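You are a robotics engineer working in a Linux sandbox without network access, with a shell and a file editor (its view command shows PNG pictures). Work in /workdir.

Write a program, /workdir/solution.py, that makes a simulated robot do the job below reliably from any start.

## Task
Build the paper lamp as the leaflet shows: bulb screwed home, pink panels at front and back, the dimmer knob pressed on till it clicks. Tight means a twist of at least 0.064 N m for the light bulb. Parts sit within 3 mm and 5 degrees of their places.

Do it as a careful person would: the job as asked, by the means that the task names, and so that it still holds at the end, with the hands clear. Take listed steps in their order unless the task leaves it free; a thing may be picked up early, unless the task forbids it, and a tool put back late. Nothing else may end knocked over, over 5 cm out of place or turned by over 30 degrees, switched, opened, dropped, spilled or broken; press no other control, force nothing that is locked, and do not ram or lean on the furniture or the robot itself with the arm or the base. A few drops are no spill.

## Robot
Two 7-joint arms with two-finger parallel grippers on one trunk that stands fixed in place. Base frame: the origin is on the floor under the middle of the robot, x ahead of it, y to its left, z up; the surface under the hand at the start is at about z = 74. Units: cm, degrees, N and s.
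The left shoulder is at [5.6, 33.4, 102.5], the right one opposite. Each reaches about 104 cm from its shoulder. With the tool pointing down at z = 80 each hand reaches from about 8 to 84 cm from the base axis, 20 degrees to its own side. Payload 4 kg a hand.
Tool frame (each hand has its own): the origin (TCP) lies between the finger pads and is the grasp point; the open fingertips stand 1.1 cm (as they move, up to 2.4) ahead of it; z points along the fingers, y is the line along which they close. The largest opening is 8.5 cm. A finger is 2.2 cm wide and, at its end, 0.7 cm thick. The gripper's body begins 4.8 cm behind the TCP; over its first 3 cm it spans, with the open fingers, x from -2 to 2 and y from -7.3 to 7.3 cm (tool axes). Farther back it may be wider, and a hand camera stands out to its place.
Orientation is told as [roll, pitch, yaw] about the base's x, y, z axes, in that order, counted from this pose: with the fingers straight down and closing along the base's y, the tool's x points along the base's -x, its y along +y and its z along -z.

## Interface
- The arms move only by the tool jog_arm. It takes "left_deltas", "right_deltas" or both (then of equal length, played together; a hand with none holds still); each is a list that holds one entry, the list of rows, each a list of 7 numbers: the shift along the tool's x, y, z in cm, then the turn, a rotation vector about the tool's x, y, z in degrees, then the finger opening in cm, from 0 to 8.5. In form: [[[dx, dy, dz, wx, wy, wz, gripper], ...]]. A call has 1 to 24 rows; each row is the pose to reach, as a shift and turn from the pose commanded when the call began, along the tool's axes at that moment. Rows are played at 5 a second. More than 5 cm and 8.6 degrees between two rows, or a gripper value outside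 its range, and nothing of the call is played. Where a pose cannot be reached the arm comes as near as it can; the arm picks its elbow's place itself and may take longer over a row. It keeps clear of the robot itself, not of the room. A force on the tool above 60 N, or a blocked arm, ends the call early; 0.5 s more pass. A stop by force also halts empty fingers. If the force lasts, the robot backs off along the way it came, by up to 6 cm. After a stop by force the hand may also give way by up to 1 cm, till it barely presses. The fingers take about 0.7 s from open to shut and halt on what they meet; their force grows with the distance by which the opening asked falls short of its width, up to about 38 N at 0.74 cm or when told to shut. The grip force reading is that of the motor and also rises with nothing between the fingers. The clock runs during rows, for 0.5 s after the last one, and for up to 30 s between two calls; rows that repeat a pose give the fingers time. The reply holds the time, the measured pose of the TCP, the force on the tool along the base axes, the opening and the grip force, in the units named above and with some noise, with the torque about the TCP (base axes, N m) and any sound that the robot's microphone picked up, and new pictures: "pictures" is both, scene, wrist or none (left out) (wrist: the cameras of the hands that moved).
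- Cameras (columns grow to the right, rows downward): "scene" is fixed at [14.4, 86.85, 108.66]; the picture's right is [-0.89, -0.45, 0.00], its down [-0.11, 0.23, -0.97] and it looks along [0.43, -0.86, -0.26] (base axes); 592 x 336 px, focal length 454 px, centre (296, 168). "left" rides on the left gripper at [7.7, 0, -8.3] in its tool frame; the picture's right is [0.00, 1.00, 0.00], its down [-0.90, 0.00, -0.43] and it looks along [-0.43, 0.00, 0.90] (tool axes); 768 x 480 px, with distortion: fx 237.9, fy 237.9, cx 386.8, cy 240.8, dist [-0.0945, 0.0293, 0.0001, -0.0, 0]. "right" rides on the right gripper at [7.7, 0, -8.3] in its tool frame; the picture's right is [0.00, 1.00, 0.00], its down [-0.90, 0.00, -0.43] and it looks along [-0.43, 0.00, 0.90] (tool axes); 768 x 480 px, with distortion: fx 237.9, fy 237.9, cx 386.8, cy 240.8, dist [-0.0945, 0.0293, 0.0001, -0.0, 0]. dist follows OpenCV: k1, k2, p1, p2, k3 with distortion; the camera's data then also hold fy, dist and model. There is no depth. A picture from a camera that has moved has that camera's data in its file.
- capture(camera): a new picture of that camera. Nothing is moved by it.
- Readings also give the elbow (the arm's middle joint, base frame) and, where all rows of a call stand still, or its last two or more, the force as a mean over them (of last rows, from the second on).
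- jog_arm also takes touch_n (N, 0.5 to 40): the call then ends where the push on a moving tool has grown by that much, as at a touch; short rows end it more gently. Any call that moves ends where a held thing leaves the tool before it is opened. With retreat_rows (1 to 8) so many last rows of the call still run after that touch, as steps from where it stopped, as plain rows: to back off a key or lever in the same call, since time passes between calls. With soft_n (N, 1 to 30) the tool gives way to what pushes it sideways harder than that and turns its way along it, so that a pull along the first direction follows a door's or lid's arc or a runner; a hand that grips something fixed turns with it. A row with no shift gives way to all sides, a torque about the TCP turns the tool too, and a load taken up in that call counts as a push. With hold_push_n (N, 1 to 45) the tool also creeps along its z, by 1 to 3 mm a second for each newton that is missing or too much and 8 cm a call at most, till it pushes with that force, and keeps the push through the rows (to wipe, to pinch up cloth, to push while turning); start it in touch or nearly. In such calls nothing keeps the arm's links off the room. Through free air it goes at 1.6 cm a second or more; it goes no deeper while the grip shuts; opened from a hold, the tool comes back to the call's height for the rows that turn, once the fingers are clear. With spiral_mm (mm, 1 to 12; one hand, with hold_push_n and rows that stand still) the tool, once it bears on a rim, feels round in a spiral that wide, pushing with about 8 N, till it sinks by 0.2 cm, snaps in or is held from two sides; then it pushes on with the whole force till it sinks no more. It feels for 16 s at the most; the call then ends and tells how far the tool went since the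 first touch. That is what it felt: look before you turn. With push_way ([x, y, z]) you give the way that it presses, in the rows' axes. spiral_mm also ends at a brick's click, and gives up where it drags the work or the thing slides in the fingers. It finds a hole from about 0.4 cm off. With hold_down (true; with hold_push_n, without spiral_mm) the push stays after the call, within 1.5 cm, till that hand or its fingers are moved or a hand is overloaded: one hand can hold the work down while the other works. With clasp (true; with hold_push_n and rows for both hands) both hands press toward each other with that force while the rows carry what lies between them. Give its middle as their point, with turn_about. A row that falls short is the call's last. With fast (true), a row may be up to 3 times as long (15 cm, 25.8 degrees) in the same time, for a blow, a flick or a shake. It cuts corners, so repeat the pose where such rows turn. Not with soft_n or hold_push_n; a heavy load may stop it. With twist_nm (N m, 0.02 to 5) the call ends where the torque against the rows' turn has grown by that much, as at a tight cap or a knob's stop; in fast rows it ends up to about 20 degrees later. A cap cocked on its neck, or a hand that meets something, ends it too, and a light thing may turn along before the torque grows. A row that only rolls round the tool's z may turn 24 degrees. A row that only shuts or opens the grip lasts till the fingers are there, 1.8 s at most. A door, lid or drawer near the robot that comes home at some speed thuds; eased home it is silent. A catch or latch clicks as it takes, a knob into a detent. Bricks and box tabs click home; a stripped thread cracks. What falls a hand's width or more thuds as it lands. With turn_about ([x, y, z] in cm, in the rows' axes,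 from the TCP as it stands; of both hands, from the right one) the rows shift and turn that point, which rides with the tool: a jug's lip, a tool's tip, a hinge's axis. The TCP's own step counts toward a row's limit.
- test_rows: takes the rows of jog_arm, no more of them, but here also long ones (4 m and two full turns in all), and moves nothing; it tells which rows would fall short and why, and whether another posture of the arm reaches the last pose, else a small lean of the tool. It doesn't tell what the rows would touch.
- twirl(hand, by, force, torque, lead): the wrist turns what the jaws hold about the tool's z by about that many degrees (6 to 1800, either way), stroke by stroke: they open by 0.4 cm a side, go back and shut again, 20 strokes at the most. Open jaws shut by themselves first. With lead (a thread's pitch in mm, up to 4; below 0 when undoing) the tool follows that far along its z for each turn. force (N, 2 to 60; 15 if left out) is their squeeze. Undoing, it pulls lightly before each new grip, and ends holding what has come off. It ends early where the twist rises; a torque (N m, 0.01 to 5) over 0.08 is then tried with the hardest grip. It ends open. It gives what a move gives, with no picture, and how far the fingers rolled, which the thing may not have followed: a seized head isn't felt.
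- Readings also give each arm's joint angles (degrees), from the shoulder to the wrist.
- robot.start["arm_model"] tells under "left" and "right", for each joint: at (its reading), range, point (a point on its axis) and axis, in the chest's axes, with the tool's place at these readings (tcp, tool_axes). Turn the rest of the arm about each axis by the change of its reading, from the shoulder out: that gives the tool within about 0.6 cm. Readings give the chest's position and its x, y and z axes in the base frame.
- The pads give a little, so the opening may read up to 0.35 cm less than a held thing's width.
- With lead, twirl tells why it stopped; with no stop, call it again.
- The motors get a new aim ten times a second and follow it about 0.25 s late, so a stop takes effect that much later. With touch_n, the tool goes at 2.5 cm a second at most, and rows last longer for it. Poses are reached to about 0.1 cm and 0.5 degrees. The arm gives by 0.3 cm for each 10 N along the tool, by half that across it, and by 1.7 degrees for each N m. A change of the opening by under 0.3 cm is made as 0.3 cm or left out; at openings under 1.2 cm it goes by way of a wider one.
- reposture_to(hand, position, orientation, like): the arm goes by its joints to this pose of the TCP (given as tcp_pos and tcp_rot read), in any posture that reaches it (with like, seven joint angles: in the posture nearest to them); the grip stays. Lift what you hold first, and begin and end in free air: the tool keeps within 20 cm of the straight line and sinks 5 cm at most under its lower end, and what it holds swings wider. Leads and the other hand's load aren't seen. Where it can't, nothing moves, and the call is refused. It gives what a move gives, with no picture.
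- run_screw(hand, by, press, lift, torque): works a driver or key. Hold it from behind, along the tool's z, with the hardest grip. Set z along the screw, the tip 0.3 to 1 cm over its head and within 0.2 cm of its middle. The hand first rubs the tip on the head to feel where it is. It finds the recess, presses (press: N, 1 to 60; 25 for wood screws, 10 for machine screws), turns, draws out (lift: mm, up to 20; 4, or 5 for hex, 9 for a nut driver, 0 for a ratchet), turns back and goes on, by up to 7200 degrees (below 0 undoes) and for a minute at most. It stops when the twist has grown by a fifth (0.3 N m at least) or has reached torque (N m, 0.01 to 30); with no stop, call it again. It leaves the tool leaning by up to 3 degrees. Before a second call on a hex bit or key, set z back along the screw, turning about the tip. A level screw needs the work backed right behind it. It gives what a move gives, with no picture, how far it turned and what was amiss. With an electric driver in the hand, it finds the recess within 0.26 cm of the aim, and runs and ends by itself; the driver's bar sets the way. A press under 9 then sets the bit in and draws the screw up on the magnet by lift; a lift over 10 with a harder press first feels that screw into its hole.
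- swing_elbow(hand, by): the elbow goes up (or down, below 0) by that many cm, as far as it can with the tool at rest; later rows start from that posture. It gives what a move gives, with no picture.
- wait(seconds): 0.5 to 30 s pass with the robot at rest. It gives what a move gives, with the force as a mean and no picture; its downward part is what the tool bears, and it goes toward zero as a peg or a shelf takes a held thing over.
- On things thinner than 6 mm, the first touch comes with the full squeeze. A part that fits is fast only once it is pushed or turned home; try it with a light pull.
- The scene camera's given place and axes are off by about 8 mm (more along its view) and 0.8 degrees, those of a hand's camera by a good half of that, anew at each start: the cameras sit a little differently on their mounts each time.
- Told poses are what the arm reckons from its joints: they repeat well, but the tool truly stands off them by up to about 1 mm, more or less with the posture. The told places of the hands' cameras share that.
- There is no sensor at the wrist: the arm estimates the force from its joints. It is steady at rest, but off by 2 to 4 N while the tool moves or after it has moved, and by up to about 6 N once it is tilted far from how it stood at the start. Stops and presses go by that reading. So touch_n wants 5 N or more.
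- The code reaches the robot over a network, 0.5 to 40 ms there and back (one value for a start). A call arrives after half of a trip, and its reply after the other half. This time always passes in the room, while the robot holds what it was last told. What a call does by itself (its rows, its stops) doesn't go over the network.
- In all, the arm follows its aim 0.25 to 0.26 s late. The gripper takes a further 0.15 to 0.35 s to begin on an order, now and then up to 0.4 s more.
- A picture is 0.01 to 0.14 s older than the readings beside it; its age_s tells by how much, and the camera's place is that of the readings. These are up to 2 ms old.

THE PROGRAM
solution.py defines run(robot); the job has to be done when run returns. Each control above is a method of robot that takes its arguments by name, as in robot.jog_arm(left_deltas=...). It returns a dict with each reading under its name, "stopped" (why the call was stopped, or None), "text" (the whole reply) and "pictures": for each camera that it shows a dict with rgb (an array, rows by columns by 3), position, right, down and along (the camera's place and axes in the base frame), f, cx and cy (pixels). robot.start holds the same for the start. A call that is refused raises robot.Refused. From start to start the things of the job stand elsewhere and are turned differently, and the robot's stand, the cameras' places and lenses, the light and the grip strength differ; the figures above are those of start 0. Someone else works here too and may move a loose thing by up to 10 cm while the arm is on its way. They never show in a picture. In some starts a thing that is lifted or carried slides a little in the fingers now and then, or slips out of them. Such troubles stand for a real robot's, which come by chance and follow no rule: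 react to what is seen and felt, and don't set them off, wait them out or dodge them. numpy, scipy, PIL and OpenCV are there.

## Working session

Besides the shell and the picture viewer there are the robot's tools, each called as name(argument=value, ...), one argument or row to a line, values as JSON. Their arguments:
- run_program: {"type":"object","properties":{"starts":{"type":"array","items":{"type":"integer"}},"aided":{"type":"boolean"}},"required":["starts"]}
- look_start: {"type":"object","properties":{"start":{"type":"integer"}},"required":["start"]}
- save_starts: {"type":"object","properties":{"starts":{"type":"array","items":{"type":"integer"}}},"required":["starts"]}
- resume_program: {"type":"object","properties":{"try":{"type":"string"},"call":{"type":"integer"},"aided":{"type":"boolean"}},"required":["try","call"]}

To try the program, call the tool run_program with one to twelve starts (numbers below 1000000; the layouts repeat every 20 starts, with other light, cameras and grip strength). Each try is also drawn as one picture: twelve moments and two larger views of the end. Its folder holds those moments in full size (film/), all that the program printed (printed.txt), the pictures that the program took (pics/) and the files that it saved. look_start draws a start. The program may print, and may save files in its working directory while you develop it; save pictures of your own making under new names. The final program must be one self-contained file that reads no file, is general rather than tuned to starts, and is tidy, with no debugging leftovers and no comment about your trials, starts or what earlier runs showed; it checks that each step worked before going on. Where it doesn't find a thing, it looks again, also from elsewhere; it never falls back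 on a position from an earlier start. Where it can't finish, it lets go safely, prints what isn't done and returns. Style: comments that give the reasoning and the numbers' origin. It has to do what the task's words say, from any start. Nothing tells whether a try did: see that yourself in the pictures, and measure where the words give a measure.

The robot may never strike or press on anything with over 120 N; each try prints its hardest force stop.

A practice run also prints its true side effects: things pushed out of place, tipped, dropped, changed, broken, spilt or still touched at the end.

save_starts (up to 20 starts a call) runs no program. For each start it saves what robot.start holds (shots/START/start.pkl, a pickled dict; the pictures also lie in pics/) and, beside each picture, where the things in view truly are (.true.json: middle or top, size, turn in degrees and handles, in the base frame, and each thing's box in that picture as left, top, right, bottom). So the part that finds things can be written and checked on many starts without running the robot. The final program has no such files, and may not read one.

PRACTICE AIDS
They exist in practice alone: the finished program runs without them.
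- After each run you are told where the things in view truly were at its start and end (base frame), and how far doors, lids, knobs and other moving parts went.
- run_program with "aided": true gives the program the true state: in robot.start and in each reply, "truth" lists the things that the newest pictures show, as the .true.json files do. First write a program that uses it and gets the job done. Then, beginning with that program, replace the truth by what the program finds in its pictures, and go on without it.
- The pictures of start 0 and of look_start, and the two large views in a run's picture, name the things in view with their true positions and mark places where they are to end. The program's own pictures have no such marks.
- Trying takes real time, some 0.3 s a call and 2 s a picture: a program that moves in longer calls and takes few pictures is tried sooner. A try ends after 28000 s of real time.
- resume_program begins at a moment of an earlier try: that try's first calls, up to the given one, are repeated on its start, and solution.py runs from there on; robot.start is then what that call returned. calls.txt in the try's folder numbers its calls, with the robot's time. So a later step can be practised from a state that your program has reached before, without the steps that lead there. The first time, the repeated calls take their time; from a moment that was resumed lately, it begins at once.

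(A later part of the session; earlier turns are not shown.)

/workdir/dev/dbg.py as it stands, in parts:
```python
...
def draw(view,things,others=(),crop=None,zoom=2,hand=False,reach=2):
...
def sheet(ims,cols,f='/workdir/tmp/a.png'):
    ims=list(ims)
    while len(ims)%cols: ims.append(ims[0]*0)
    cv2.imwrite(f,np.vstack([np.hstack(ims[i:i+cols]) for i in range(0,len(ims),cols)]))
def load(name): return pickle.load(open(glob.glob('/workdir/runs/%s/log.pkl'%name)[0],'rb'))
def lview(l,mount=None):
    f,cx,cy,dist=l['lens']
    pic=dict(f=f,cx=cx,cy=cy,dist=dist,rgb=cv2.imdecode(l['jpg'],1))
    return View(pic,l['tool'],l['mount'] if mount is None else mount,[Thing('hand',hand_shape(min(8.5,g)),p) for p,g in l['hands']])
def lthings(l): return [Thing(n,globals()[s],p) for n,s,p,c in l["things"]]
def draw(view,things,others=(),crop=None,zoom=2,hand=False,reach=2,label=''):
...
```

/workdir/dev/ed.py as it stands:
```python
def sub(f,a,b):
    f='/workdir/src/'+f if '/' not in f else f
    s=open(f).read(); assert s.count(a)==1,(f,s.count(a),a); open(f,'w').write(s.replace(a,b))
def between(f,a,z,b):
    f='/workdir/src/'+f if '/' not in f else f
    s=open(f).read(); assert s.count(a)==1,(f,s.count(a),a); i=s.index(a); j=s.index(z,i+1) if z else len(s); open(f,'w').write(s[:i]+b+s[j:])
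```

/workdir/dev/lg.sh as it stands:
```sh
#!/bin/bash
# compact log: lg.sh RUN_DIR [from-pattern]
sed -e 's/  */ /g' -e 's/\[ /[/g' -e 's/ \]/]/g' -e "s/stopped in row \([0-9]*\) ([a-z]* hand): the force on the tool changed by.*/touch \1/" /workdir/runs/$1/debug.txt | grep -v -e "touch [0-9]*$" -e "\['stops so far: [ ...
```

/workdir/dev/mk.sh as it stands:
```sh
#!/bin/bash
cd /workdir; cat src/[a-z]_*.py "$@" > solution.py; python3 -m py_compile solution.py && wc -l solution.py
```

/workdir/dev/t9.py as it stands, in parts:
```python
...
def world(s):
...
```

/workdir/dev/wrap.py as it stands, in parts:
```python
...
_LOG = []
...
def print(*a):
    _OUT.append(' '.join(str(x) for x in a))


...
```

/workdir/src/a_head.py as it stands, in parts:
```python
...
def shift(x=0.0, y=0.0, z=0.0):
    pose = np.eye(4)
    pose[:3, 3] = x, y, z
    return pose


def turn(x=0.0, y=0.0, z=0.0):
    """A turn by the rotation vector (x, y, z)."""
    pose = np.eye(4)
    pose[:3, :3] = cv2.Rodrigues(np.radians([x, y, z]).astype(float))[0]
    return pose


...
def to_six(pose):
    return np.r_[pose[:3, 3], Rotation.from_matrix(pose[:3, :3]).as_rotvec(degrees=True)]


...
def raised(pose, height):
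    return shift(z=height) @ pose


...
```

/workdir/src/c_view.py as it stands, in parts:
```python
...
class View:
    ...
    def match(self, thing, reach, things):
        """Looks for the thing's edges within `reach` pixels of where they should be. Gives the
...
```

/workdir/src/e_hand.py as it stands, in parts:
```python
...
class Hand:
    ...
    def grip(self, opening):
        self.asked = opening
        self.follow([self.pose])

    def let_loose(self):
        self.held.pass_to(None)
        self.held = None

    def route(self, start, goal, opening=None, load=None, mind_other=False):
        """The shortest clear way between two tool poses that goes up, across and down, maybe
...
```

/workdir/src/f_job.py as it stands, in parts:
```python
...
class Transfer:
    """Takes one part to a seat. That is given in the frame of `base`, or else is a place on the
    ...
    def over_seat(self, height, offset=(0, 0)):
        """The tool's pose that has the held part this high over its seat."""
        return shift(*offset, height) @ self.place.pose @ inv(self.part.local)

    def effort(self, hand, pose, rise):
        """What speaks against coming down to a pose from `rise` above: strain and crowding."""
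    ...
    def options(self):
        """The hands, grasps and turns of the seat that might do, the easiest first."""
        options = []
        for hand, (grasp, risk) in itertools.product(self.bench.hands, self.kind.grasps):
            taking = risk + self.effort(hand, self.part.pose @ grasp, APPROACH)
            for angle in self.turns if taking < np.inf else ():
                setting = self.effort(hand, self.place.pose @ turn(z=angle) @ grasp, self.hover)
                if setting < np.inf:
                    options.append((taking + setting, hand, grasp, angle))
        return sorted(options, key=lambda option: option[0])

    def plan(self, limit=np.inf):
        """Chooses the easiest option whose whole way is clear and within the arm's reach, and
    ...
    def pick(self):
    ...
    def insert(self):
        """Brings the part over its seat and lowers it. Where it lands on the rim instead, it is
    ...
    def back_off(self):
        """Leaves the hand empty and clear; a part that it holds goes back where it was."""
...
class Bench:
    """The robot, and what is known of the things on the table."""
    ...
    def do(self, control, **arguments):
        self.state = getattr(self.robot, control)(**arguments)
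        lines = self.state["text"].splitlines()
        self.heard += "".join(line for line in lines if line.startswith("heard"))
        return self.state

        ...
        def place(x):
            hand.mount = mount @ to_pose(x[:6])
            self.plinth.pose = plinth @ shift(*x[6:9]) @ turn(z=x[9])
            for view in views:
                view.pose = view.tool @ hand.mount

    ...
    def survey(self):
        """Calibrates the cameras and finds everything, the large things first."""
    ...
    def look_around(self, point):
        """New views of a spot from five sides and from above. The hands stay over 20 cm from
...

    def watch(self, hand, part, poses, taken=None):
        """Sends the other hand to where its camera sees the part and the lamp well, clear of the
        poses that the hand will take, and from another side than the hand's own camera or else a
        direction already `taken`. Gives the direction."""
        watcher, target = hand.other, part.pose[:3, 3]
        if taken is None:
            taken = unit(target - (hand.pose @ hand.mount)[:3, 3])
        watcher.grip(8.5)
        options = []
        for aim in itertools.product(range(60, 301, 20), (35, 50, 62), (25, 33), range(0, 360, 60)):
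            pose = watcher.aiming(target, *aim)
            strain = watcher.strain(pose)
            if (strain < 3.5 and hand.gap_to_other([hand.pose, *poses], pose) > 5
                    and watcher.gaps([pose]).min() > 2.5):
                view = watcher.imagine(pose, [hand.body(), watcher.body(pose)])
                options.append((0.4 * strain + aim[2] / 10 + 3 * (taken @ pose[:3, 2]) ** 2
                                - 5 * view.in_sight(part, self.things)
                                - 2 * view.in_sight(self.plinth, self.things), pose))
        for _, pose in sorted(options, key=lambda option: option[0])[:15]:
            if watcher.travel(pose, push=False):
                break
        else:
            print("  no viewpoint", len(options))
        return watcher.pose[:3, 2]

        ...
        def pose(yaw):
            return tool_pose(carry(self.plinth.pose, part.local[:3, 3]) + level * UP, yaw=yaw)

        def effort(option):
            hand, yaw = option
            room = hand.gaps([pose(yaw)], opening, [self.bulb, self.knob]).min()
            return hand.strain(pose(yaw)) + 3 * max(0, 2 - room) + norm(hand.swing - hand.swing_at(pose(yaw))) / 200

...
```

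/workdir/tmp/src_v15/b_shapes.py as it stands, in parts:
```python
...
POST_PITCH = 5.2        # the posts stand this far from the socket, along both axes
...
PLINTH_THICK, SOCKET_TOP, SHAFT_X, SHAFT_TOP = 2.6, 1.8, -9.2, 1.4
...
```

```bash
cd /workdir && W=170 dev/lg.sh 016_start56 | sed -n '/look 52 /,/look 64 /p' | sed -e 's/ q \[.*//' ; echo; W=170 dev/lg.sh 016_start48 | awk '/== post/{n++} n==3' | sed -e 's/ q \[.*//' | head -60
```

```text
 look 52 left call 245 t 388.4 [67.7 19.7 96.5 -0.1 0.2 86.3]
 near 0.91 [-0.02 0.03 0.01 -0.02 -0.03 0.03]
 look 53 left call 248 t 391.5 [67.6 19.6 93. 0.2 -0.2 85.8]
 near 0.87 [-0.01 -0.03 0.02 -0. 0.01 -0.01]
 look 54 left call 260 t 409.7 [47.6 -5.2 94. 0. 0.2 89.6]
 look 55 right call 261 t 409.7 [42.2 -20.4 90. 61. 10.8 -180.]
 lamp 0.86 0.64 [52.92 -0.07 76.59 -0.11 0.09 -0.22] [-0.01 -0.12 0.01 -0.02 0.15 -0.75]
 gauge 0.61 [0.64 0.05 0.12 0.06 -2.61 -0.39] off [0.02 -0.2 4.01 -0.04 2.72 0.22]
 look 56 left call 264 t 417.9 [47.8 -4.6 92.2 -2.8 -0.1 89.6]
 look 57 right call 265 t 417.9 [42.2 -20.4 90. 60.9 10.7 -179.9]
 lamp 0.82 0.69 [52.93 -0.03 76.61 -0.03 0.14 -0.08] [-0.03 -0.05 0.02 0.17 0.17 -0.92]
 gauge 0.58 [0.3 -0. -0.01 -0.24 -1.99 -0.45] off [-0.14 -0.05 2.19 0.05 1.83 0.52]
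 peck [0 0] [0.01 -0.02 2.11 -0.17 0.04 -0.] [-1.0, 0.8, -1.6]
 touch at 1.46 [1.3, 1.8, -0.4]
 again at 1.46 [1.7, 1.3, 0.4]
 look 58 left call 271 t 427.8 [47.8 -4.3 92.1 -4.6 0.2 89.1]
 look 59 right call 272 t 427.8 [42.2 -20.4 90. 60.9 10.7 -179.9]
 lamp 0.84 0.68 [52.95 -0.04 76.62 -0.05 0.09 -0.14] [-0.01 -0.07 0.04 0.11 0.17 -0.94]
 gauge 0.53 [-0.5 0.03 -0.06 0.14 3.07 -0.41] off [0.21 -0.03 2.26 -0.15 -3.02 0.47]
 peck [0 0] [0.02 -0. 2.07 0.2 0.08 -0.01] [-0.4, 3.1, -0.6]
 touch at 1.58 [-1.2, 1.7, 1.1]
 again at 1.58 [-1.0, 2.3, 1.2]
 look 60 left call 281 t 439.5 [47.9 -4.8 92. -1.5 -0.2 88.6]
 look 61 right call 282 t 439.5 [42.4 -20.3 88. 60.9 10.7 -179.9]
 lamp 0.83 0.57 [52.95 -0.04 76.6 0. 0.18 -0.11] [-0.02 0.01 -0.04 0.25 0.38 -0.65]
 gauge 0.63 [-0.16 0.01 -0.17 0.27 1.29 -0.36] off [0.13 0.13 2.28 0.53 -1.27 0.32]
 peck [0.11 0.] [0.01 0.08 2.13 0.17 0.34 0.32] [-1.0, 2.2, -0.6]
 touch at 1.77 [-0.8, 1.4, 0.2]
 again at 1.77 [0.0, 0.9, 0.6]
 peck [-0.11 0.] [0.02 -0.09 2.1 0.16 -0.06 -0.08] [-1.2, 2.5, -0.7]
 touch at 0.43 [-0.8, 1.6, -1.0]
 touch at 0.18 [-1.5, 2.1, 1.3]
 look 62 left call 296 t 459.9 [47.7 -5. 96.9 -0.1 0.6 88.2]
 look 63 right call 297 t 459.9 [42.4 -20.3 88.1 60.9 10.7 -179.9]
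 lamp 0.87 0.59 [52.9 -0.03 76.62 0.01 0.08 -0.32] [-0.06 0. -0.02 0.21 0.32 -0.74]
 check 0.64 [0.16 -0.11 -0.06 0.1 -0.46 2.03]
== post
 plan 0.8 left [67.99 24.85 89.52 -0.17 -0.05 176.15] [77.51 -20.05] [47.74 5.19 89.93 0.01 0.08 89.68] [65.08 30.54]
 look 64 left call 302 t 464.4 [68. 24.9 96.4 -0.4 0.1 176.2]

== post
 plan 1.1 left [57.16 28.38 89.47 -0.12 0.17 101.44] [65.33 47.84] [42.73 -5.26 89.85 0.04 0.15 89.94] [67.75 20.13]
 look 52 left call 244 t 410.7 [57.2 28.5 96.6 0.1 0. 101.2]
 near 0.88 [-0.03 -0.01 0. -0.04 -0.03 0.07]
 look 53 left call 247 t 414.7 [57.1 28.4 92.8 -0.4 0.1 101.5]
 near 0.87 [0. 0.04 -0.02 0.04 0.01 -0.04]
 look 54 left call 259 t 433.0 [42.6 -5.2 93.8 0.3 0.4 89.9]
 look 55 right call 260 t 433.0 [37.4 -20.2 89.6 61.1 10.9 -180.2]
 lamp 0.85 0.72 [47.88 -0.03 76.56 0.08 0.31 -0.06] [0.02 -0.12 0.06 -0.1 0.27 0.19]
 gauge 0.72 [-0.05 -0.07 -0.08 -0.33 -0.59 -0.27] off [-0.26 -0.17 3.98 -0.41 0.81 0.23]
 look 56 left call 263 t 436.8 [42.7 -5.3 92. -0.4 -0.1 89.4]
 look 57 right call 264 t 436.8 [37.4 -20.3 89.6 61. 10.8 -180.2]
 lamp 0.86 0.72 [47.93 -0.05 76.55 0.02 0.27 0.03] [0.07 -0.11 0.05 -0.1 0.23 0.31]
 gauge 0.69 [-0.04 -0.01 0.03 0.04 0.04 0.07] off [-0.08 -0.01 2.18 0.08 0.13 -0.42]
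 peck [0 0] [0.03 -0.03 2.09 -0.02 -0.27 -0.43] [-1.6, -0.4, -1.3]
 touch at 1.56 [-2.4, 0.2, -0.8]
 again at 1.56 [-1.4, -0.1, 0.9]
 look 58 left call 275 t 447.0 [42.7 -5.4 91.9 -0.8 0. 89.4]
 look 59 right call 276 t 447.0 [37.4 -20.3 89.6 61. 10.8 -180.2]
 lamp 0.84 0.68 [47.94 -0.03 76.54 -0.04 0.32 -0.07] [0.07 -0.1 0.04 -0.17 0.3 0.28]
 gauge 0.71 [0.01 -0.02 -0.01 -0.12 -0.08 0.14] off [0.12 -0.03 2.08 -0.09 -0.12 -0.46]
 peck [0 0] [0.01 -0.02 2.09 -0.09 -0.12 0.04] [-1.7, -0.5, -2.2]
 touch at 1.58 [-2.9, -0.1, 0.5]
 again at 1.58 [-2.5, 0.7, 0.8]
 look 60 left call 285 t 457.0 [42.7 -5.3 91.9 -0.8 0. 89.9]
 look 61 right call 286 t 457.0 [45.4 -23.5 96.7 30.3 17.7 -120.1]
 lamp 0.83 0.75 [47.93 -0.04 76.52 -0. 0.29 -0.03] [0.08 -0.05 0.09 0.11 0.13 -0.08]
 gauge 0.76 [0.11 0. -0.03 -0.1 0.03 -0.26] off [0.14 -0.07 2.18 -0.21 -0.19 0.26]
 peck [0.11 0.] [-0.03 0.07 2.07 -0.31 -0.09 -0.24] [-1.1, 1.6, -0.6]
 touch at 1.64 [-2.4, -0.1, 0.9]
 again at 1.64 [-1.7, -0.2, 1.6]
 peck [-0.11 0.] [-0.08 -0.05 2.07 0.39 0.3 -0.13] [-1.8, -2.2, 1.4]
 look 62 left call 303 t 475.9 [42.6 -5.2 96.4 -0.3 -0.5 89.5]
 look 63 right call 304 t 475.9 [45.4 -23.5 96.7 30.4 17.7 -120.2]
 lamp 0.87 0.74 [47.9 -0.03 76.54 0.09 0.22 0.03] [0.07 -0.03 0.09 0.14 -0.02 0.02]
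 check 0.79 [0. -0.06 -0.07 0.04 -0.12 1.55]
```

```bash
cd /workdir && cat > tmp/q.py <<'E'
exec(open('/workdir/dev/dbg.py').read())
ims=[]
for run,idx in (('016_start56',(56,57)),('016_start48',(56,57))):
    L=load(run)
    for i in idx:
        l=L[i];v=lview(l);T=lthings(l)
        car={t[0]:t[3] for t in l['things']}
        sel=[t for t,x in zip(T,l['things']) if x[3] in('plinth','left','right') or t.name=='plinth']
        sel=[t for t in sel if t.name in('plinth','post')]
        ims.append(draw(v,sel,T,crop=(640,520),zoom=2,label=f'{run} {i}'))
sheet(ims,2)
E
python3 tmp/q.py
```

```text
(no output)
```

View /workdir/tmp/a.png

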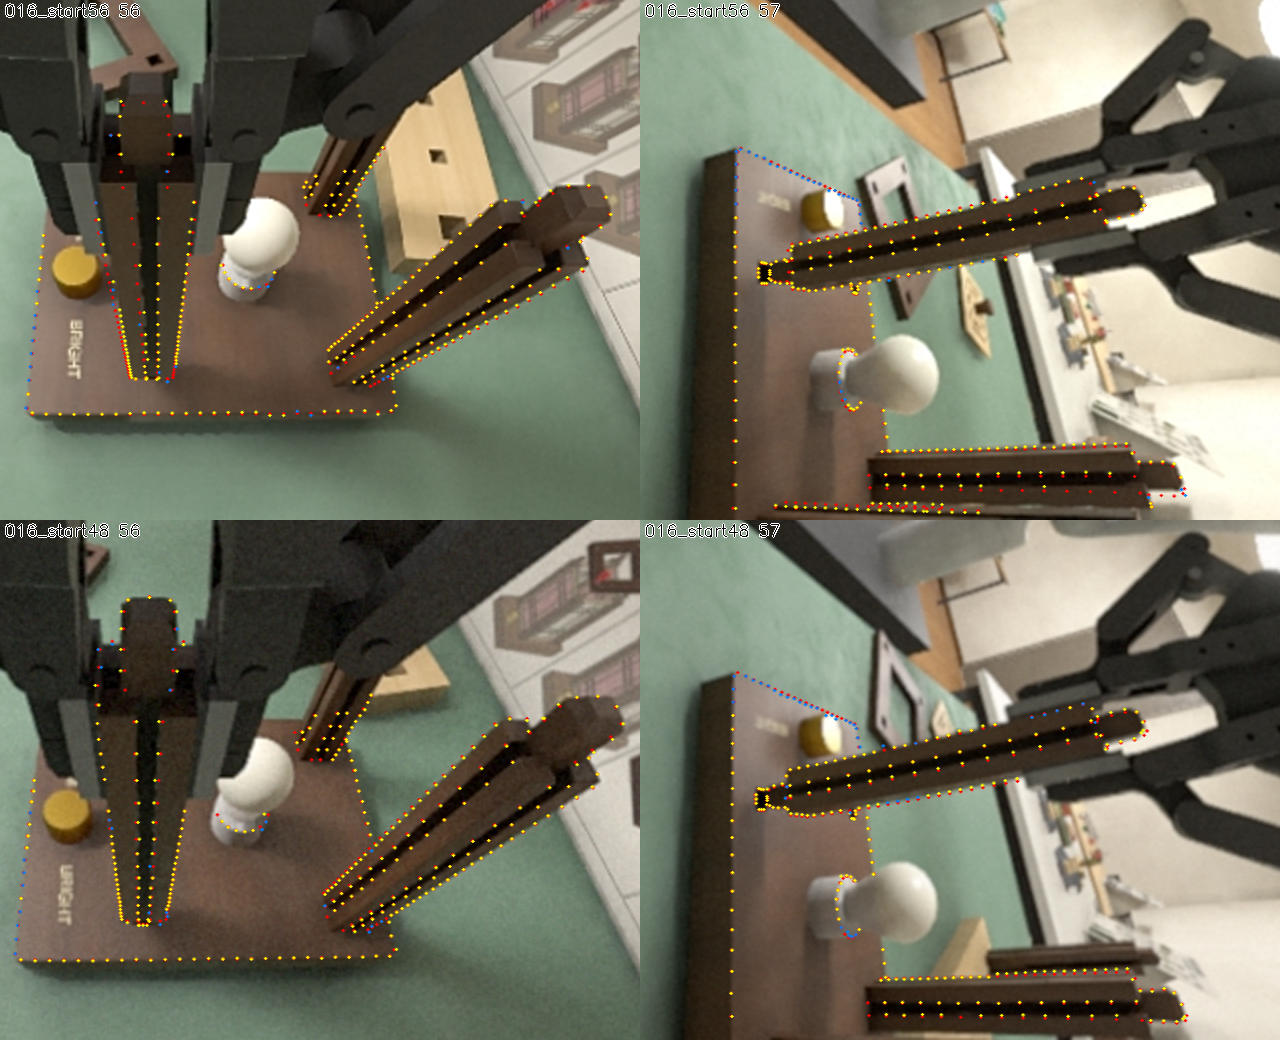

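```bash
cd /workdir && cat > tmp/e.py <<'E'
import sys;sys.path.insert(0,'/workdir/dev')
from ed import *
f='f_job.py'
sub(f,'''                setting = self.effort(hand, self.place.pose @ turn(z=angle) @ grasp, self.hover)
                if setting < np.inf:
''','''                put = self.place.pose @ turn(z=angle) @ grasp
                # The other hand looks from its side, and sees best along the closing direction.
                setting = self.effort(hand, put, self.hover) + 1.5 * put[0, 1] ** 2
                if setting < np.inf:
''')
between(f,"    def watch(","        options = []\n        for aim",'''    def watch(self, hand, part, poses, taken=(0, 0, 0)):
        """Sends the other hand to where its camera sees the part and the lamp well, clear of the
        poses that the hand will take. It looks along the fingers' closing direction, since a part
        can only slip across that, and not along a direction already `taken`. Gives the direction."""
        watcher, target = hand.other, part.pose[:3, 3]
        watcher.grip(8.5)
''')
sub(f,'''                options.append((0.4 * strain + aim[2] / 10 + 3 * (taken @ pose[:3, 2]) ** 2
                                - 5''','''                options.append((0.4 * strain + aim[2] / 10 + 4 * (taken @ pose[:3, 2]) ** 2
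                                - 2.5 * (hand.pose[:3, 1] @ pose[:3, 2]) ** 2
                                - 5''')
E
python3 tmp/e.py; cat > dev/moved.py <<'E'
__name__='x'
exec(open('/workdir/dev/t9.py').read())
import re
for d in sorted(glob.glob('/workdir/runs/%s_start*'%sys.argv[1])):
    if not os.path.exists(d+'/debug.txt'): continue
    s=int(d.split('start')[1]);b=world(s%20);o=[]
    T={t.name:t for t in (b.plinth,b.holder,b.rack,b.frame,b.lid,b.knob,b.bulb)}
    for l in open(d+'/debug.txt'):
        m=re.match(r'found ([a-z ]+) \[(.*)\]',l)
        if m and m[1] in T:
            p=np.array(m[2].split(),float);e=norm(p[:2]-T[m[1]].pose[:2,3])
            if e>0.8: o.append('%s %.1f'%(m[1],e))
    print(d[-13:],o)
E
python3 dev/moved.py '01[3-6]'
```

```text
ns/013_start0 ['plinth 1.0', 'bulb 2.4']
ns/013_start3 []
ns/013_start4 ['bulb 2.8']
ns/013_start8 ['bulb 2.8', 'bulb 2.8']
s/015_start21 ['bulb 2.9']
s/015_start22 ['bulb 2.6']
s/015_start25 []
s/015_start26 ['bulb 2.5']
s/015_start27 ['bulb 2.6', 'top frame 2.6']
s/015_start29 ['bulb 2.6']
s/015_start30 ['bulb 2.7']
s/015_start31 ['bulb 2.5']
s/015_start35 ['plinth 0.9', 'bulb 2.4']
s/015_start36 ['bulb 2.5']
s/015_start37 ['bulb 2.8']
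s/015_start38 ['bulb 2.7']
s/016_start42 ['bulb 2.7']
s/016_start48 ['plinth 1.0', 'bulb 2.7']
s/016_start49 ['bulb 2.5']
s/016_start56 ['bulb 2.6']
```

```bash
cd /workdir && for r in 013_start0 015_start27; do W=220 dev/lg.sh $r | grep -B7 -A3 "left the tool"; echo; done; grep -l "left the tool" runs/*/debug.txt runs/*/printed.txt; for r in runs/01[3-6]*; do echo $r $(grep gauge $r/debug.txt | sed -e 's/[][]/ /g' | awk '{d=sqrt($3*$3+$5*$5); if (d>0.45 || $7>4 || $7<-4) printf "(%s,%s,%s) ", $3,$5,$7}'); done
```

```text
 look 85 left call 373 t 530.1 [63.2 5.8 102.1 -61.3 -10.8 9.8]
 lamp 0.79 0.79 [57.9 -5.02 76.59 -0.07 -0.02 -0.08] [0.08 0.33 0.25 -0.5 -0.19 -0.55]
 check 1.0 [0. -0.01 0.04 0.05 0.03 0.15]
== pink panel
 plan right [64.81 -29.45 87.24 -1.63 -11.88 -7.83] [63.1 -5.01 89.19 11.93 -0.04 89.92]
 look 86 right call 378 t 533.4 [64.8 -29.5 94.2 -1.7 -11.7 -8.]
 look 87 right call 381 t 536.4 [64.8 -29.4 90.7 -1.5 -11.9 -7.7]
 [388 545s jog_arm] ['stopped in row 4 (right hand): the held thing left the tool; the commanded pose is now the measured one']
Setback: the pink panel slipped out of the fingers.
 look 88 left call 393 t 550.1 [40. 36. 104. -0.1 -0.1 -0.]
 look 89 right call 396 t 553.2 [40. -36. 104. 0.2 -0. -0.2]

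 check 1.0 [0.16 -0.02 0.08 -0.1 -0.08 -0.04]
== top frame
 plan 0.8 left [45.54 19.69 76.52 -0.03 0.01 -101.74] [52.97 5.39 93.11 -0.01 0.18 0.79]
 look 116 left call 523 t 711.1 [45.5 19.7 83.6 -0.1 -0.1 -101.7]
 near 0.66 [0.11 -0.03 0.01 0.04 -0.02 -0.01]
 look 117 left call 526 t 714.1 [45.6 19.8 80. -0.2 0. -101.6]
 near 0.68 [0. 0. 0.01 0.05 -0.01 0.07]
 [533 722s jog_arm] ['stops so far: 1', 'stopped in row 4 (left hand): the held thing left the tool; the commanded pose is now the measured one']
 AT [45.57, 19.84, 94.19] 0.0 [39.81, -35.91, 104.11] 2.8
Setback: the top frame slipped out of the fingers.
 look 118 left call 539 t 728.8 [46.1 33.7 101.8 -40. -0.1 -40.]

runs/013_start0/debug.txt
runs/015_start27/debug.txt
runs/014_start0/printed.txt
runs/013_start0 (0.05,0.09,5.42)
runs/013_start3
runs/013_start4
runs/013_start8
runs/014_start0
runs/015_start21
runs/015_start22
runs/015_start25 (-0.5,0.08,2.09)
runs/015_start26 (0.54,-0.18,-2.34)
runs/015_start27 (-0.49,0.15,21.34) (-0.23,0.18,4.34)
runs/015_start29
runs/015_start30
runs/015_start31 (0.43,-0.33,-1.77)
runs/015_start35
runs/015_start36
runs/015_start37 (-0.01,0.45,0.68)
runs/015_start38 (0.19,0.15,-11.14) (-0.42,0.05,14.45) (0.81,1.56,-0.23) (0.07,0.47,-1.19)
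runs/016_start42
runs/016_start48
runs/016_start49
runs/016_start56 (0.64,0.12,-2.61) (-0.5,-0.06,3.07)grep: runs/014_start0/debug.txt: No such file or directory
```

```bash
cd /workdir && cat > dev/drop1.py <<'E'


# ---- experiment: let parts fall as they are lifted, and record where they end up
def _build(self):
    rng = np.random.default_rng(int(abs(self.robot.start['pictures']['left']['rgb'].astype(float).sum())) % 100000)
    self.survey()
    posts = list(rng.permutation(self.posts)[:2])
    panels = list(rng.permutation(self.panels)[:3])
    jobs = [(self.knob, shift(SHAFT_X, 0, .15)), (self.lid, shift(z=15.2)), (self.bulb, shift(z=5.55))]
    jobs += [(p, shift(0, POST_PITCH, 0)) for p in panels] + [(p, shift(5.2, 5.2)) for p in posts]
    for part, seat in jobs:
        print('==', part.name)
        t = Transfer(self, part, seat, self.plinth)
        if not t.plan():
            t = Transfer(self, part, part.pose)
            if not t.plan():
                continue
        try:
            t.pick()
        except Setback as e:
            print('Setback', e)
            if t.hand.held is None:
                t.back_off()
                continue
        hand = t.hand
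        path = hand.route(hand.swing, t.over_seat(t.hover), load=hand.load) or []
        path = (path + [raised(path[-1] if path else hand.pose, 2 * k) for k in (1, 2, 3)])[:5]
        rows = hand.rows(path)
        k = int(rng.integers(0, 2))
        for r in rows[hand.name + '_deltas'][0][k:]:
            r[6] = part.kind.width + 0.6
        hand.asked = part.kind.width + 0.6
        before = part.pose
        self.do('jog_arm', **rows)
        hand.let_loose()
        self.things.remove(part)
        print('DROP', part.name, k, to_six(t.origin.pose), 'hand', hand.swing, 'path', [to_six(p)[:3].round(0).tolist() for p in path])
        hand.grip(8.5)
        first = len(_LOG)
        self.look_around(before[:3, 3])
        _DROPS.append(dict(name=part.name, origin=t.origin.pose, at=before, first=first, last=len(_LOG), table=self.table))
        key = part.name.split()[-1]
        seen = {(x['name'], tuple(x['centre']), x['yaw'], x['tilt']) for l in _LOG[first:] for x in l['truth'] if key in x['name'] and 'holder' not in x['name']}
        print('TRUTH', sorted(seen))
        _pickle.dump(_DROPS, open('drops.pkl', 'wb'))


_DROPS = []
Bench.build = _build
E
dev/mk.sh dev/wrap.py dev/drop1.py
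```

```text
1664 solution.py
```

run_program(
  starts=[100,101,103,104,106,108,110,113],
  aided=true,
)

```text
start 100: the program ran to its end; ended at 429 s after 357 calls; force stops 0; side effects: none; picture: runs/017_start100/film.png
truly, at the start (base frame, cm): grooved post middle [70.1, 30.5, 83.2], turned -92.0 degrees; grooved post middle [69.9, 25.3, 83.2], turned -92.0 degrees; grooved post middle [69.7, 20.1, 83.2], turned -92.0 degrees; grooved post middle [69.5, 14.9, 83.2], turned -92.0 degrees; pink lamp panel middle [64.8, -29.5, 81.5], turned -7.0 degrees; white lamp panel middle [64.2, -34.5, 81.5], turned -7.0 degrees; pink lamp panel middle [63.6, -39.0, 81.5], turned -7.0 degrees; white lamp panel middle [62.9, -44.0, 81.5], turned -7.0 degrees; top frame middle [44.3, 16.4, 74.6], turned 113.0 degrees; lamp lid middle [45.6, 38.5, 75.6], turned -13.0 degrees; light bulb middle [57.0, 11.5, 75.4], turned -174.0 degrees; dimmer knob middle [61.0, -22.2, 74.8], turned -132.0 degrees; lamp plinth middle [55.9, -5.0, 76.2], turned -90.0 degrees; post holder middle [69.7, 20.0, 75.1], turned -92.0 degrees
truly, at the end (base frame, cm): grooved post middle [70.1, 30.5, 83.2], turned -92.0 degrees; grooved post middle [69.9, 25.3, 83.2], turned -92.0 degrees; grooved post middle [69.7, 20.1, 83.2], turned -89.0 degrees; grooved post middle [63.1, 3.0, 78.0], turned -127.0 degrees; pink lamp panel middle [69.0, -16.9, 74.2], turned -53.0 degrees; white lamp panel middle [64.1, -34.8, 81.5], turned -7.0 degrees; pink lamp panel middle [63.6, -39.1, 81.5], turned -7.0 degrees; white lamp panel middle [62.9, -44.5, 81.5], turned -8.0 degrees; top frame middle [44.3, 16.4, 74.6], turned 113.0 degrees; lamp lid middle [46.6, 34.6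, 75.6], turned -30.0 degrees; light bulb middle [53.7, 9.2, 75.4], turned -177.0 degrees; dimmer knob middle [57.6, -17.5, 74.8], turned -131.0 degrees; panel holder middle [63.8, -37.0, 75.3], turned -97.0 degrees; post holder middle [69.7, 20.0, 75.1], turned -92.0 degrees
Setback the bulb slipped out of the fingers
The lamp is built.
calls 357 pictures 70 real 530 cpu 24

start 101: the program ran to its end; ended at 432 s after 349 calls; force stops 0; side effects: none; picture: runs/017_start101/film.png
truly, at the start (base frame, cm): grooved post middle [59.3, 33.3, 83.2], turned -80.0 degrees; grooved post middle [60.1, 28.2, 83.2], turned -80.0 degrees; grooved post middle [61.0, 23.0, 83.2], turned -80.0 degrees; grooved post middle [61.9, 17.9, 83.2], turned -80.0 degrees; pink lamp panel middle [60.0, -29.8, 81.5], turned -30.0 degrees; white lamp panel middle [57.5, -34.1, 81.5], turned -30.0 degrees; pink lamp panel middle [55.1, -38.1, 81.5], turned -30.0 degrees; white lamp panel middle [52.6, -42.4, 81.5], turned -30.0 degrees; top frame middle [33.9, 19.9, 74.6], turned -72.0 degrees; lamp lid middle [40.4, 38.8, 75.6], turned 24.0 degrees; light bulb middle [50.1, 9.1, 75.4], turned -134.0 degrees; dimmer knob middle [33.4, -18.1, 74.8], turned 54.0 degrees; lamp plinth middle [45.9, -5.0, 76.2], turned -90.0 degrees; post holder middle [61.0, 22.9, 75.1], turned -80.0 degrees; lamp leaflet middle [80.3, -1.2, 87.3], turned -95.0 degrees; panel holder middle [56.3, -36.1, 75.3], turned -120.0 degrees
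truly, at the end (base frame, cm): grooved post middle [58.9, 31.4, 77.2], turned 3.0 degrees; grooved post middle [60.1, 28.2, 83.2], turned -80.0 degrees; grooved post middle [61.0, 23.0, 83.2], turned -80.0 degrees; grooved post middle [60.3, 7.5, 76.6], turned 100.0 degrees; pink lamp panel middle [60.6, -14.7, 74.2], turned -23.0 degrees; white lamp panel middle [48.3, -16.5, 75.9], turned 60.0 degrees; pink lamp panel middle [40.9, -30.8, 78.6], turned -28.0 degrees; white lamp panel middle [52.6, -42.4, 81.5], turned -30.0 degrees; top frame middle [33.9, 19.9, 74.6], turned -72.0 degrees; lamp lid middle [46.9, 44.4, 75.6], turned 24.0 degrees; light bulb middle [53.6, 23.0, 75.4], turned -172.0 degrees; dimmer knob middle [34.8, -15.7, 74.8], turned 36.0 degrees; panel holder middle [56.3, -36.2, 75.3], turned -120.0 degrees; post holder middle [61.0, 22.9, 75.1], turned -80.0 degrees; lamp plinth middle [45.9, -5.0, 76.2], turned -90.0 degrees
Setback the lid is not where it was
The lamp is built.
calls 349 pictures 67 real 547 cpu 25

start 103: the program ran to its end; ended at 481 s after 409 calls; force stops 0; side effects: none; picture: runs/017_start103/film.png
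truly, at the start (base frame, cm): grooved post middle [67.1, 26.2, 83.2], turned -88.0 degrees; grooved post middle [67.2, 21.0, 83.2], turned -88.0 degrees; grooved post middle [67.4, 15.8, 83.2], turned -88.0 degrees; grooved post middle [67.6, 10.6, 83.2], turned -88.0 degrees; pink lamp panel middle [65.1, -31.8, 81.5], turned -24.0 degrees; white lamp panel middle [63.1, -36.3, 81.5], turned -24.0 degrees; pink lamp panel middle [61.2, -40.5, 81.5], turned -24.0 degrees; white lamp panel middle [59.2, -45.1, 81.5], turned -24.0 degrees; top frame middle [40.2, 11.0, 74.6], turned 5.0 degrees; lamp lid middle [54.4, 29.5, 75.6], turned -153.0 degrees; light bulb middle [67.8, 5.0, 77.7], turned -88.0 degrees; dimmer knob middle [38.6, -26.6, 74.8], turned -23.0 degrees; lamp plinth middle [50.9, -10.0, 76.2], turned -90.0 degrees; post holder middle [67.4, 15.7, 75.1], turned -88.0 degrees
truly, at the end (base frame, cm): grooved post middle [67.1, 26.2, 83.2], turned -88.0 degrees; grooved post middle [67.2, 21.0, 83.2], turned -88.0 degrees; grooved post middle [59.4, 15.6, 82.6], turned -72.0 degrees; grooved post middle [53.8, 7.0, 75.0], turned 130.0 degrees; pink lamp panel middle [50.3, -20.2, 75.9], turned 82.0 degrees; white lamp panel middle [55.5, -19.3, 76.7], turned 31.0 degrees; pink lamp panel middle [63.0, -31.3, 76.8], turned -21.0 degrees; white lamp panel middle [59.1, -45.4, 81.5], turned -23.0 degrees; top frame middle [40.2, 11.0, 74.6], turned 5.0 degrees; lamp lid middle [54.4, 22.3, 75.6], turned -169.0 degrees; light bulb middle [65.5, -0.6, 75.4], turned -103.0 degrees; dimmer knob middle [39.6, -23.2, 74.8], turned -41.0 degrees; panel holder middle [61.9, -38.7, 75.3], turned -113.0 degrees; lamp plinth middle [50.9, -10.0, 76.2],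 turned -90.0 degrees; post holder middle [67.4, 15.7, 75.1], turned -88.0 degrees
The lamp is built.
calls 409 pictures 83 real 617 cpu 26

start 104: the program ran to its end; ended at 430 s after 352 calls; force stops 0; side effects: none; picture: runs/017_start104/film.png
truly, at the start (base frame, cm): grooved post middle [67.4, 28.9, 83.2], turned -89.0 degrees; grooved post middle [67.5, 23.7, 83.2], turned -89.0 degrees; grooved post middle [67.7, 18.5, 83.2], turned -89.0 degrees; grooved post middle [67.8, 13.3, 83.2], turned -89.0 degrees; pink lamp panel middle [60.9, -20.6, 81.5], turned -6.0 degrees; white lamp panel middle [60.4, -25.6, 81.5], turned -6.0 degrees; pink lamp panel middle [59.9, -30.1, 81.5], turned -6.0 degrees; white lamp panel middle [59.3, -35.1, 81.5], turned -6.0 degrees; top frame middle [41.1, 13.8, 74.6], turned -12.0 degrees; lamp lid middle [45.6, 36.8, 75.6], turned -148.0 degrees; light bulb middle [56.5, 10.1, 75.4], turned -171.0 degrees; dimmer knob middle [47.7, -20.6, 74.8], turned -152.0 degrees; lamp plinth middle [50.9, -5.0, 76.2], turned -90.0 degrees; panel holder middle [60.1, -27.9, 75.3], turned -96.0 degrees; post holder middle [67.7, 18.4, 75.1], turned -89.0 degrees
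truly, at the end (base frame, cm): grooved post middle [56.3, 17.6, 75.0], turned 169.0 degrees; grooved post middle [67.5, 23.7, 83.2], turned -89.0 degrees; grooved post middle [59.5, 18.8, 82.6], turned -71.0 degrees; grooved post middle [67.8, 13.3, 83.2], turned -89.0 degrees; pink lamp panel middle [59.7, -9.3, 76.8], turned -1.0 degrees; white lamp panel middle [60.1, -26.0, 81.5], turned -5.0 degrees; pink lamp panel middle [59.8, -30.7, 81.5], turned -5.0 degrees; white lamp panel middle [59.6, -35.3, 81.5], turned -5.0 degrees; top frame middle [41.1, 13.8, 74.6], turned -12.0 degrees; lamp lid middle [52.9, 30.9, 75.6], turned -149.0 degrees; light bulb middle [62.6, 21.5, 75.4], turned -177.0 degrees; dimmer knob middle [47.8, -14.5, 75.3], turned -114.0 degrees; panel holder middle [60.1, -28.2, 75.3], turned -95.0 degrees; lamp plinth middle [50.9, -5.0, 76.2], turned -90.0 degrees; post holder middle [67.7, 18.4, 75.1], turned -89.0 degrees
Setback the lid is not where it was
The lamp is built.
calls 352 pictures 71 real 536 cpu 24

start 106: the program ran to its end; ended at 429 s after 367 calls; force stops 0; side effects: none; picture: runs/017_start106/film.png
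truly, at the start (base frame, cm): grooved post middle [58.2, 21.4, 83.2], turned -84.0 degrees; grooved post middle [58.8, 16.2, 83.2], turned -84.0 degrees; grooved post middle [59.3, 11.1, 83.2], turned -84.0 degrees; grooved post middle [59.9, 5.9, 83.2], turned -84.0 degrees; pink lamp panel middle [54.2, -30.6, 81.5], turned -4.0 degrees; white lamp panel middle [53.9, -35.6, 81.5], turned -4.0 degrees; pink lamp panel middle [53.6, -40.1, 81.5], turned -4.0 degrees; white lamp panel middle [53.3, -45.1, 81.5], turned -4.0 degrees; top frame middle [37.5, 3.0, 74.6], turned -168.0 degrees; lamp lid middle [46.1, 28.0, 75.6], turned 7.0 degrees; light bulb middle [60.2, -8.5, 75.4], turned 64.0 degrees; dimmer knob middle [31.6, -30.1, 74.8], turned 103.0 degrees; lamp plinth middle [45.9, -15.0, 76.2], turned -90.0 degrees; panel holder middle [53.8, -37.9, 75.3], turned -94.0 degrees; post holder middle [59.4, 11.0, 75.1], turned -84.0 degrees; lamp leaflet middle [77.1, -14.4, 87.3], turned -89.0 degrees
truly, at the end (base frame, cm): grooved post middle [50.3, 10.9, 75.0], turned -27.0 degrees; grooved post middle [51.4, 5.1, 75.0], turned -16.0 degrees; grooved post middle [59.3, 11.1, 83.2], turned -84.0 degrees; grooved post middle [59.9, 5.9, 83.2], turned -84.0 degrees; pink lamp panel middle [60.6, -17.8, 77.2], turned -39.0 degrees; white lamp panel middle [53.9, -35.7, 81.5], turned -4.0 degrees; pink lamp panel middle [53.5, -40.9, 81.5], turned -4.0 degrees; white lamp panel middle [53.3, -45.7, 81.5], turned -4.0 degrees; top frame middle [37.5, 3.0, 74.6], turned -168.0 degrees; lamp lid middle [46.4, 23.1, 75.6], turned -4.0 degrees; dimmer knob middle [32.1, -28.6, 74.8], turned 91.0 degrees; post holder middle [59.3, 11.0, 75.1], turned -84.0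 degrees; panel holder middle [53.8, -38.0, 75.3], turned -94.0 degrees; lamp plinth middle [45.9, -15.0, 76.2], turned -90.0 degrees; lamp leaflet middle [77.1, -14.4, 87.3], turned -89.0 degrees
   short: left hand would fall short: row 12, 13 (row 12: joint 1, 7 at its end (1 is at the shoulder); short by 2.3 cm and 9.0 degrees; another posture of the arm reaches the last pose)
calls 367 pictures 72 real 559 cpu 24

start 108: the program ran to its end; ended at 453 s after 396 calls; force stops 0; side effects: none; picture: runs/017_start108/film.png
truly, at the start (base frame, cm): grooved post middle [56.1, 33.4, 83.2], turned -79.0 degrees; grooved post middle [57.1, 28.3, 83.2], turned -79.0 degrees; grooved post middle [58.2, 23.2, 83.2], turned -79.0 degrees; grooved post middle [59.2, 18.1, 83.2], turned -79.0 degrees; pink lamp panel middle [57.5, -22.0, 81.5], turned 7.0 degrees; white lamp panel middle [58.1, -26.9, 81.5], turned 7.0 degrees; pink lamp panel middle [58.7, -31.5, 81.5], turned 7.0 degrees; white lamp panel middle [59.4, -36.4, 81.5], turned 7.0 degrees; top frame middle [31.4, 24.0, 74.6], turned -24.0 degrees; lamp lid middle [32.0, 40.9, 75.6], turned -57.0 degrees; light bulb middle [46.1, 16.3, 75.4], turned -131.0 degrees; dimmer knob middle [38.8, -17.9, 74.8], turned -170.0 degrees; lamp plinth middle [45.9, 0.0, 76.2], turned -90.0 degrees; post holder middle [58.2, 23.1, 75.1], turned -79.0 degrees; panel holder middle [58.4, -29.2, 75.3], turned -83.0 degrees; lamp leaflet middle [79.3, 8.5, 87.3], turned -86.0 degrees
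truly, at the end (base frame, cm): grooved post middle [56.1, 33.4, 83.2], turned -79.0 degrees; grooved post middle [57.1, 28.3, 83.2], turned -79.0 degrees; grooved post middle [46.3, 15.7, 75.0], turned -42.0 degrees; grooved post middle [61.3, 5.1, 76.3], turned -164.0 degrees; pink lamp panel middle [62.6, -10.4, 74.2], turned -58.0 degrees; white lamp panel middle [58.0, -27.0, 81.5], turned 8.0 degrees; pink lamp panel middle [59.1, -34.5, 82.9], turned 7.0 degrees; white lamp panel middle [59.5, -37.2, 81.5], turned 8.0 degrees; top frame middle [31.4, 24.0, 74.6], turned -24.0 degrees; lamp lid middle [34.4, 35.3, 76.3], turned -85.0 degrees; light bulb middle [37.0, 14.8, 75.4], turned -11.0 degrees; dimmer knob middle [39.5, -14.5, 74.8], turned 171.0 degrees; post holder middle [58.2, 23.1, 75.1], turned -79.0 degrees; lamp plinth middle [45.9, 0.0, 76.2], turned -90.0 degrees; panel holder middle [58.4, -29.4, 75.3], turned -82.0 degrees; lamp leaflet middle [79.4, 8.5, 87.3], turned -86.0 degrees
   short: left hand would fall short: row 11, 12, 13 (row 11: joint 1, 7 at its end (1 is at the shoulder); short by 0.3 cm and 2.0 degrees; another posture of the arm reaches the last pose)
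calls 396 pictures 73 real 582 cpu 28

start 110: the program ran to its end; ended at 464 s after 374 calls; force stops 0; side effects: none; picture: runs/017_start110/film.png
truly, at the start (base frame, cm): grooved post middle [67.0, 26.4, 83.2], turned -87.0 degrees; grooved post middle [67.2, 21.2, 83.2], turned -87.0 degrees; grooved post middle [67.4, 16.0, 83.2], turned -87.0 degrees; grooved post middle [67.7, 10.8, 83.2], turned -87.0 degrees; pink lamp panel middle [59.5, -23.9, 81.5], turned -10.0 degrees; white lamp panel middle [58.6, -28.8, 81.5], turned -10.0 degrees; pink lamp panel middle [57.8, -33.3, 81.5], turned -10.0 degrees; white lamp panel middle [57.0, -38.2, 81.5], turned -10.0 degrees; top frame middle [37.4, 17.7, 74.6], turned -175.0 degrees; lamp lid middle [43.1, 33.6, 75.6], turned 80.0 degrees; light bulb middle [55.8, 15.9, 75.4], turned 85.0 degrees; dimmer knob middle [45.1, -12.8, 74.8], turned 49.0 degrees; lamp plinth middle [50.9, 0.0, 76.2], turned -90.0 degrees; panel holder middle [58.2, -31.1, 75.3], turned -100.0 degrees; lamp leaflet middle [84.4, -5.0, 87.3], turned -87.0 degrees; post holder middle [67.4, 15.9, 75.1], turned -87.0 degrees
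truly, at the end (base frame, cm): grooved post middle [66.9, 26.4, 83.2], turned -88.0 degrees; grooved post middle [67.1, 21.2, 83.2], turned -88.0 degrees; grooved post middle [69.3, 3.4, 77.2], turned -84.0 degrees; grooved post middle [56.5, 9.1, 77.1], turned 90.0 degrees; pink lamp panel middle [66.1, -11.1, 74.2], turned -77.0 degrees; white lamp panel middle [58.7, -28.5, 81.5], turned -9.0 degrees; pink lamp panel middle [57.8, -33.9, 81.5], turned -9.0 degrees; white lamp panel middle [72.0, -32.9, 74.2], turned -83.0 degrees; top frame middle [37.4, 17.7, 74.6], turned -175.0 degrees; lamp lid middle [43.3, 32.1, 75.6], turned 73.0 degrees; light bulb middle [45.7, 15.4, 75.9], turned 99.0 degrees; dimmer knob middle [44.6, -10.2, 74.8], turned 35.0 degrees; panel holder middle [58.2, -31.4, 75.3], turned -99.0 degrees; post holder middle [67.3, 15.9, 75.1], turned -88.0 degrees
The lamp is built.
calls 374 pictures 75 real 593 cpu 25

start 113: the program ran to its end; ended at 481 s after 381 calls; force stops 0; side effects: none; picture: runs/017_start113/film.png
truly, at the start (base frame, cm): grooved post middle [63.7, 31.6, 83.2], turned -88.0 degrees; grooved post middle [63.8, 26.4, 83.2], turned -88.0 degrees; grooved post middle [64.0, 21.2, 83.2], turned -88.0 degrees; grooved post middle [64.1, 16.0, 83.2], turned -88.0 degrees; pink lamp panel middle [58.2, -26.6, 81.5], turned 27.0 degrees; white lamp panel middle [60.4, -31.1, 81.5], turned 27.0 degrees; pink lamp panel middle [62.5, -35.1, 81.5], turned 27.0 degrees; white lamp panel middle [64.8, -39.6, 81.5], turned 27.0 degrees; top frame middle [46.4, 21.1, 74.6], turned 116.0 degrees; lamp lid middle [49.5, 38.2, 75.6], turned -174.0 degrees; light bulb middle [51.7, 8.0,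 75.4], turned -167.0 degrees; dimmer knob middle [39.5, -18.5, 74.8], turned -153.0 degrees; lamp plinth middle [50.9, -5.0, 76.2], turned -90.0 degrees; post holder middle [64.0, 21.1, 75.1], turned -88.0 degrees; beige kit box middle [86.9, 47.0, 77.5], turned -87.0 degrees; panel holder middle [61.5, -33.1, 75.3], turned -63.0 degrees
truly, at the end (base frame, cm): grooved post middle [50.3, 23.0, 76.2], turned 96.0 degrees; grooved post middle [57.6, 16.9, 75.0], turned -17.0 degrees; grooved post middle [64.0, 21.2, 83.2], turned -88.0 degrees; grooved post middle [64.1, 16.0, 83.2], turned -88.0 degrees; pink lamp panel middle [67.2, -9.6, 75.7], turned -41.0 degrees; white lamp panel middle [66.2, -11.7, 76.0], turned -24.0 degrees; pink lamp panel middle [62.5, -35.1, 81.5], turned 27.0 degrees; white lamp panel middle [68.4, -46.4, 75.7], turned 27.0 degrees; top frame middle [46.4, 21.1, 74.6], turned 116.0 degrees; lamp lid middle [53.1, 29.8, 76.4], turned 173.0 degrees; light bulb middle [41.1, 9.5, 75.4], turned 128.0 degrees; dimmer knob middle [39.8, -16.6, 74.8], turned -159.0 degrees; panel holder middle [61.5, -33.1, 75.3], turned -63.0 degrees; post holder middle [64.0, 21.1, 75.1], turned -88.0 degrees; lamp plinth middle [50.9, -5.0, 76.2], turned -90.0 degrees
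The lamp is built.
calls 381 pictures 75 real 604 cpu 24
```

```bash
cd /workdir; for s in 100 101 103 104 106 108 110 113; do echo "## $s"; W=400 dev/lg.sh 017_start$s | grep -E "^DROP|Setback|left the tool|AT " | sed -e "s/ hand .*path/ path/" | cut -c1-170 | grep -v -e "DROP .* panel" -e "DROP knob" -e "DROP lid" -e "DROP post" -e "DROP bulb"; done; W=260 dev/lg.sh 017_start100 | grep -A12 "== bulb" | sed -e 's/ q \[.*//'; W=260 dev/lg.sh 017_start101 | grep -A6 "== lid"| sed -e 's/ q \[.*//';  grep -h "short" runs/017*/debug.txt | cut -c1-150 | sed -e 's/row[ 0-9,]*//g' -e 's/short by.*//' | sort | uniq -c
```

```text
## 100
 [139 174s jog_arm] ['stopped in row 6 (left hand): the held thing left the tool; the commanded pose is now the measured one']
 AT [58.42, 12.82, 80.91] 3.12 [40.1, -36.05, 103.86] 8.48
Setback the bulb slipped out of the fingers
## 101
Setback the lid is not where it was
## 103
## 104
Setback the lid is not where it was
## 106
## 108
## 110
## 113
== bulb
 plan 6.3 left [58.67 12.78 77.38 -10.52 10.69 44.53] [62.97 106.63] [56.36 -5.12 82.87 0.23 -63. 0.2] [79.3 32.43]
 look 29 left call 131 t 163.9 [58.7 12.7 84.4 -10.4 10.5 44.2]
 near 0.81 [-0.01 0.21 -0.12 0.96 0. -0.2]
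 look 30 left call 134 t 166.8 [58.5 12.8 80.9 -10.6 10.8 43.7]
 near 0.83 [0.01 -0.03 0.01 0.07 0. -0.01]
 [139 174s jog_arm] ['stopped in row 6 (left hand): the held thing left the tool; the commanded pose is now the measured one']
 AT [58.42, 12.82, 80.91] 3.12 [40.1, -36.05, 103.86] 8.48
Setback the bulb slipped out of the fingers
== pink panel
 plan 3.0 right [64.83 -29.73 87.13 -1.88 -14.87 -187.2] [49.58 -46.95] [57.95 0.09 89.11 0.05 -15. -179.8] [60.35 -66.67]
 look 31 right call 149 t 185.7 [64.8 -29.8 94.1 -1.8 -14.9 -187.4]
 near 0.99 [-0.02 -0.06 0.04 0.01 -0. 0.05]
== lid
 plan 2.1 left [40.99 39.03 77.82 -6.06 13.73 203.74] [52.41 -44.09] [47.38 -5.08 95.01 0.02 -15. 0.08] [67.24 101.78]
 look 20 left call 85 t 127.7 [41. 39. 84.8 -6.2 13.3 203.8]
 near 0.92 [-0.07 -0.02 0.09 0. -0. -0.02]
 look 21 left call 88 t 130.7 [40.9 38.9 81.4 -6.3 13.8 203.7]
 near 0.01 [-0.01 -0.06 0.03 -0. 0.01 0.24]
Setback the lid is not where it was
      1    [370 428s jog_arm] ['left hand out of reach, approached as far as the arm can: (: joint 1, 7 at its end (1 is at the shoulder); short 
      1    [371 429s jog_arm] ['left hand out of reach, approached as far as the arm can: (: joint 1, 7 at its end (1 is at the shoulder); 
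      4    short: left hand would fall short: (: joint 1, 6 at its end (1 is at the shoulder); 
     31    short: left hand would fall short: (: joint 1, 7 at its end (1 is at the shoulder); 
      2    short: right hand would fall short: (: joint 1 at its end (1 is at the shoulder); 
     14    short: right hand would fall short: (: joint 1, 7 at its end (1 is at the shoulder); 
```

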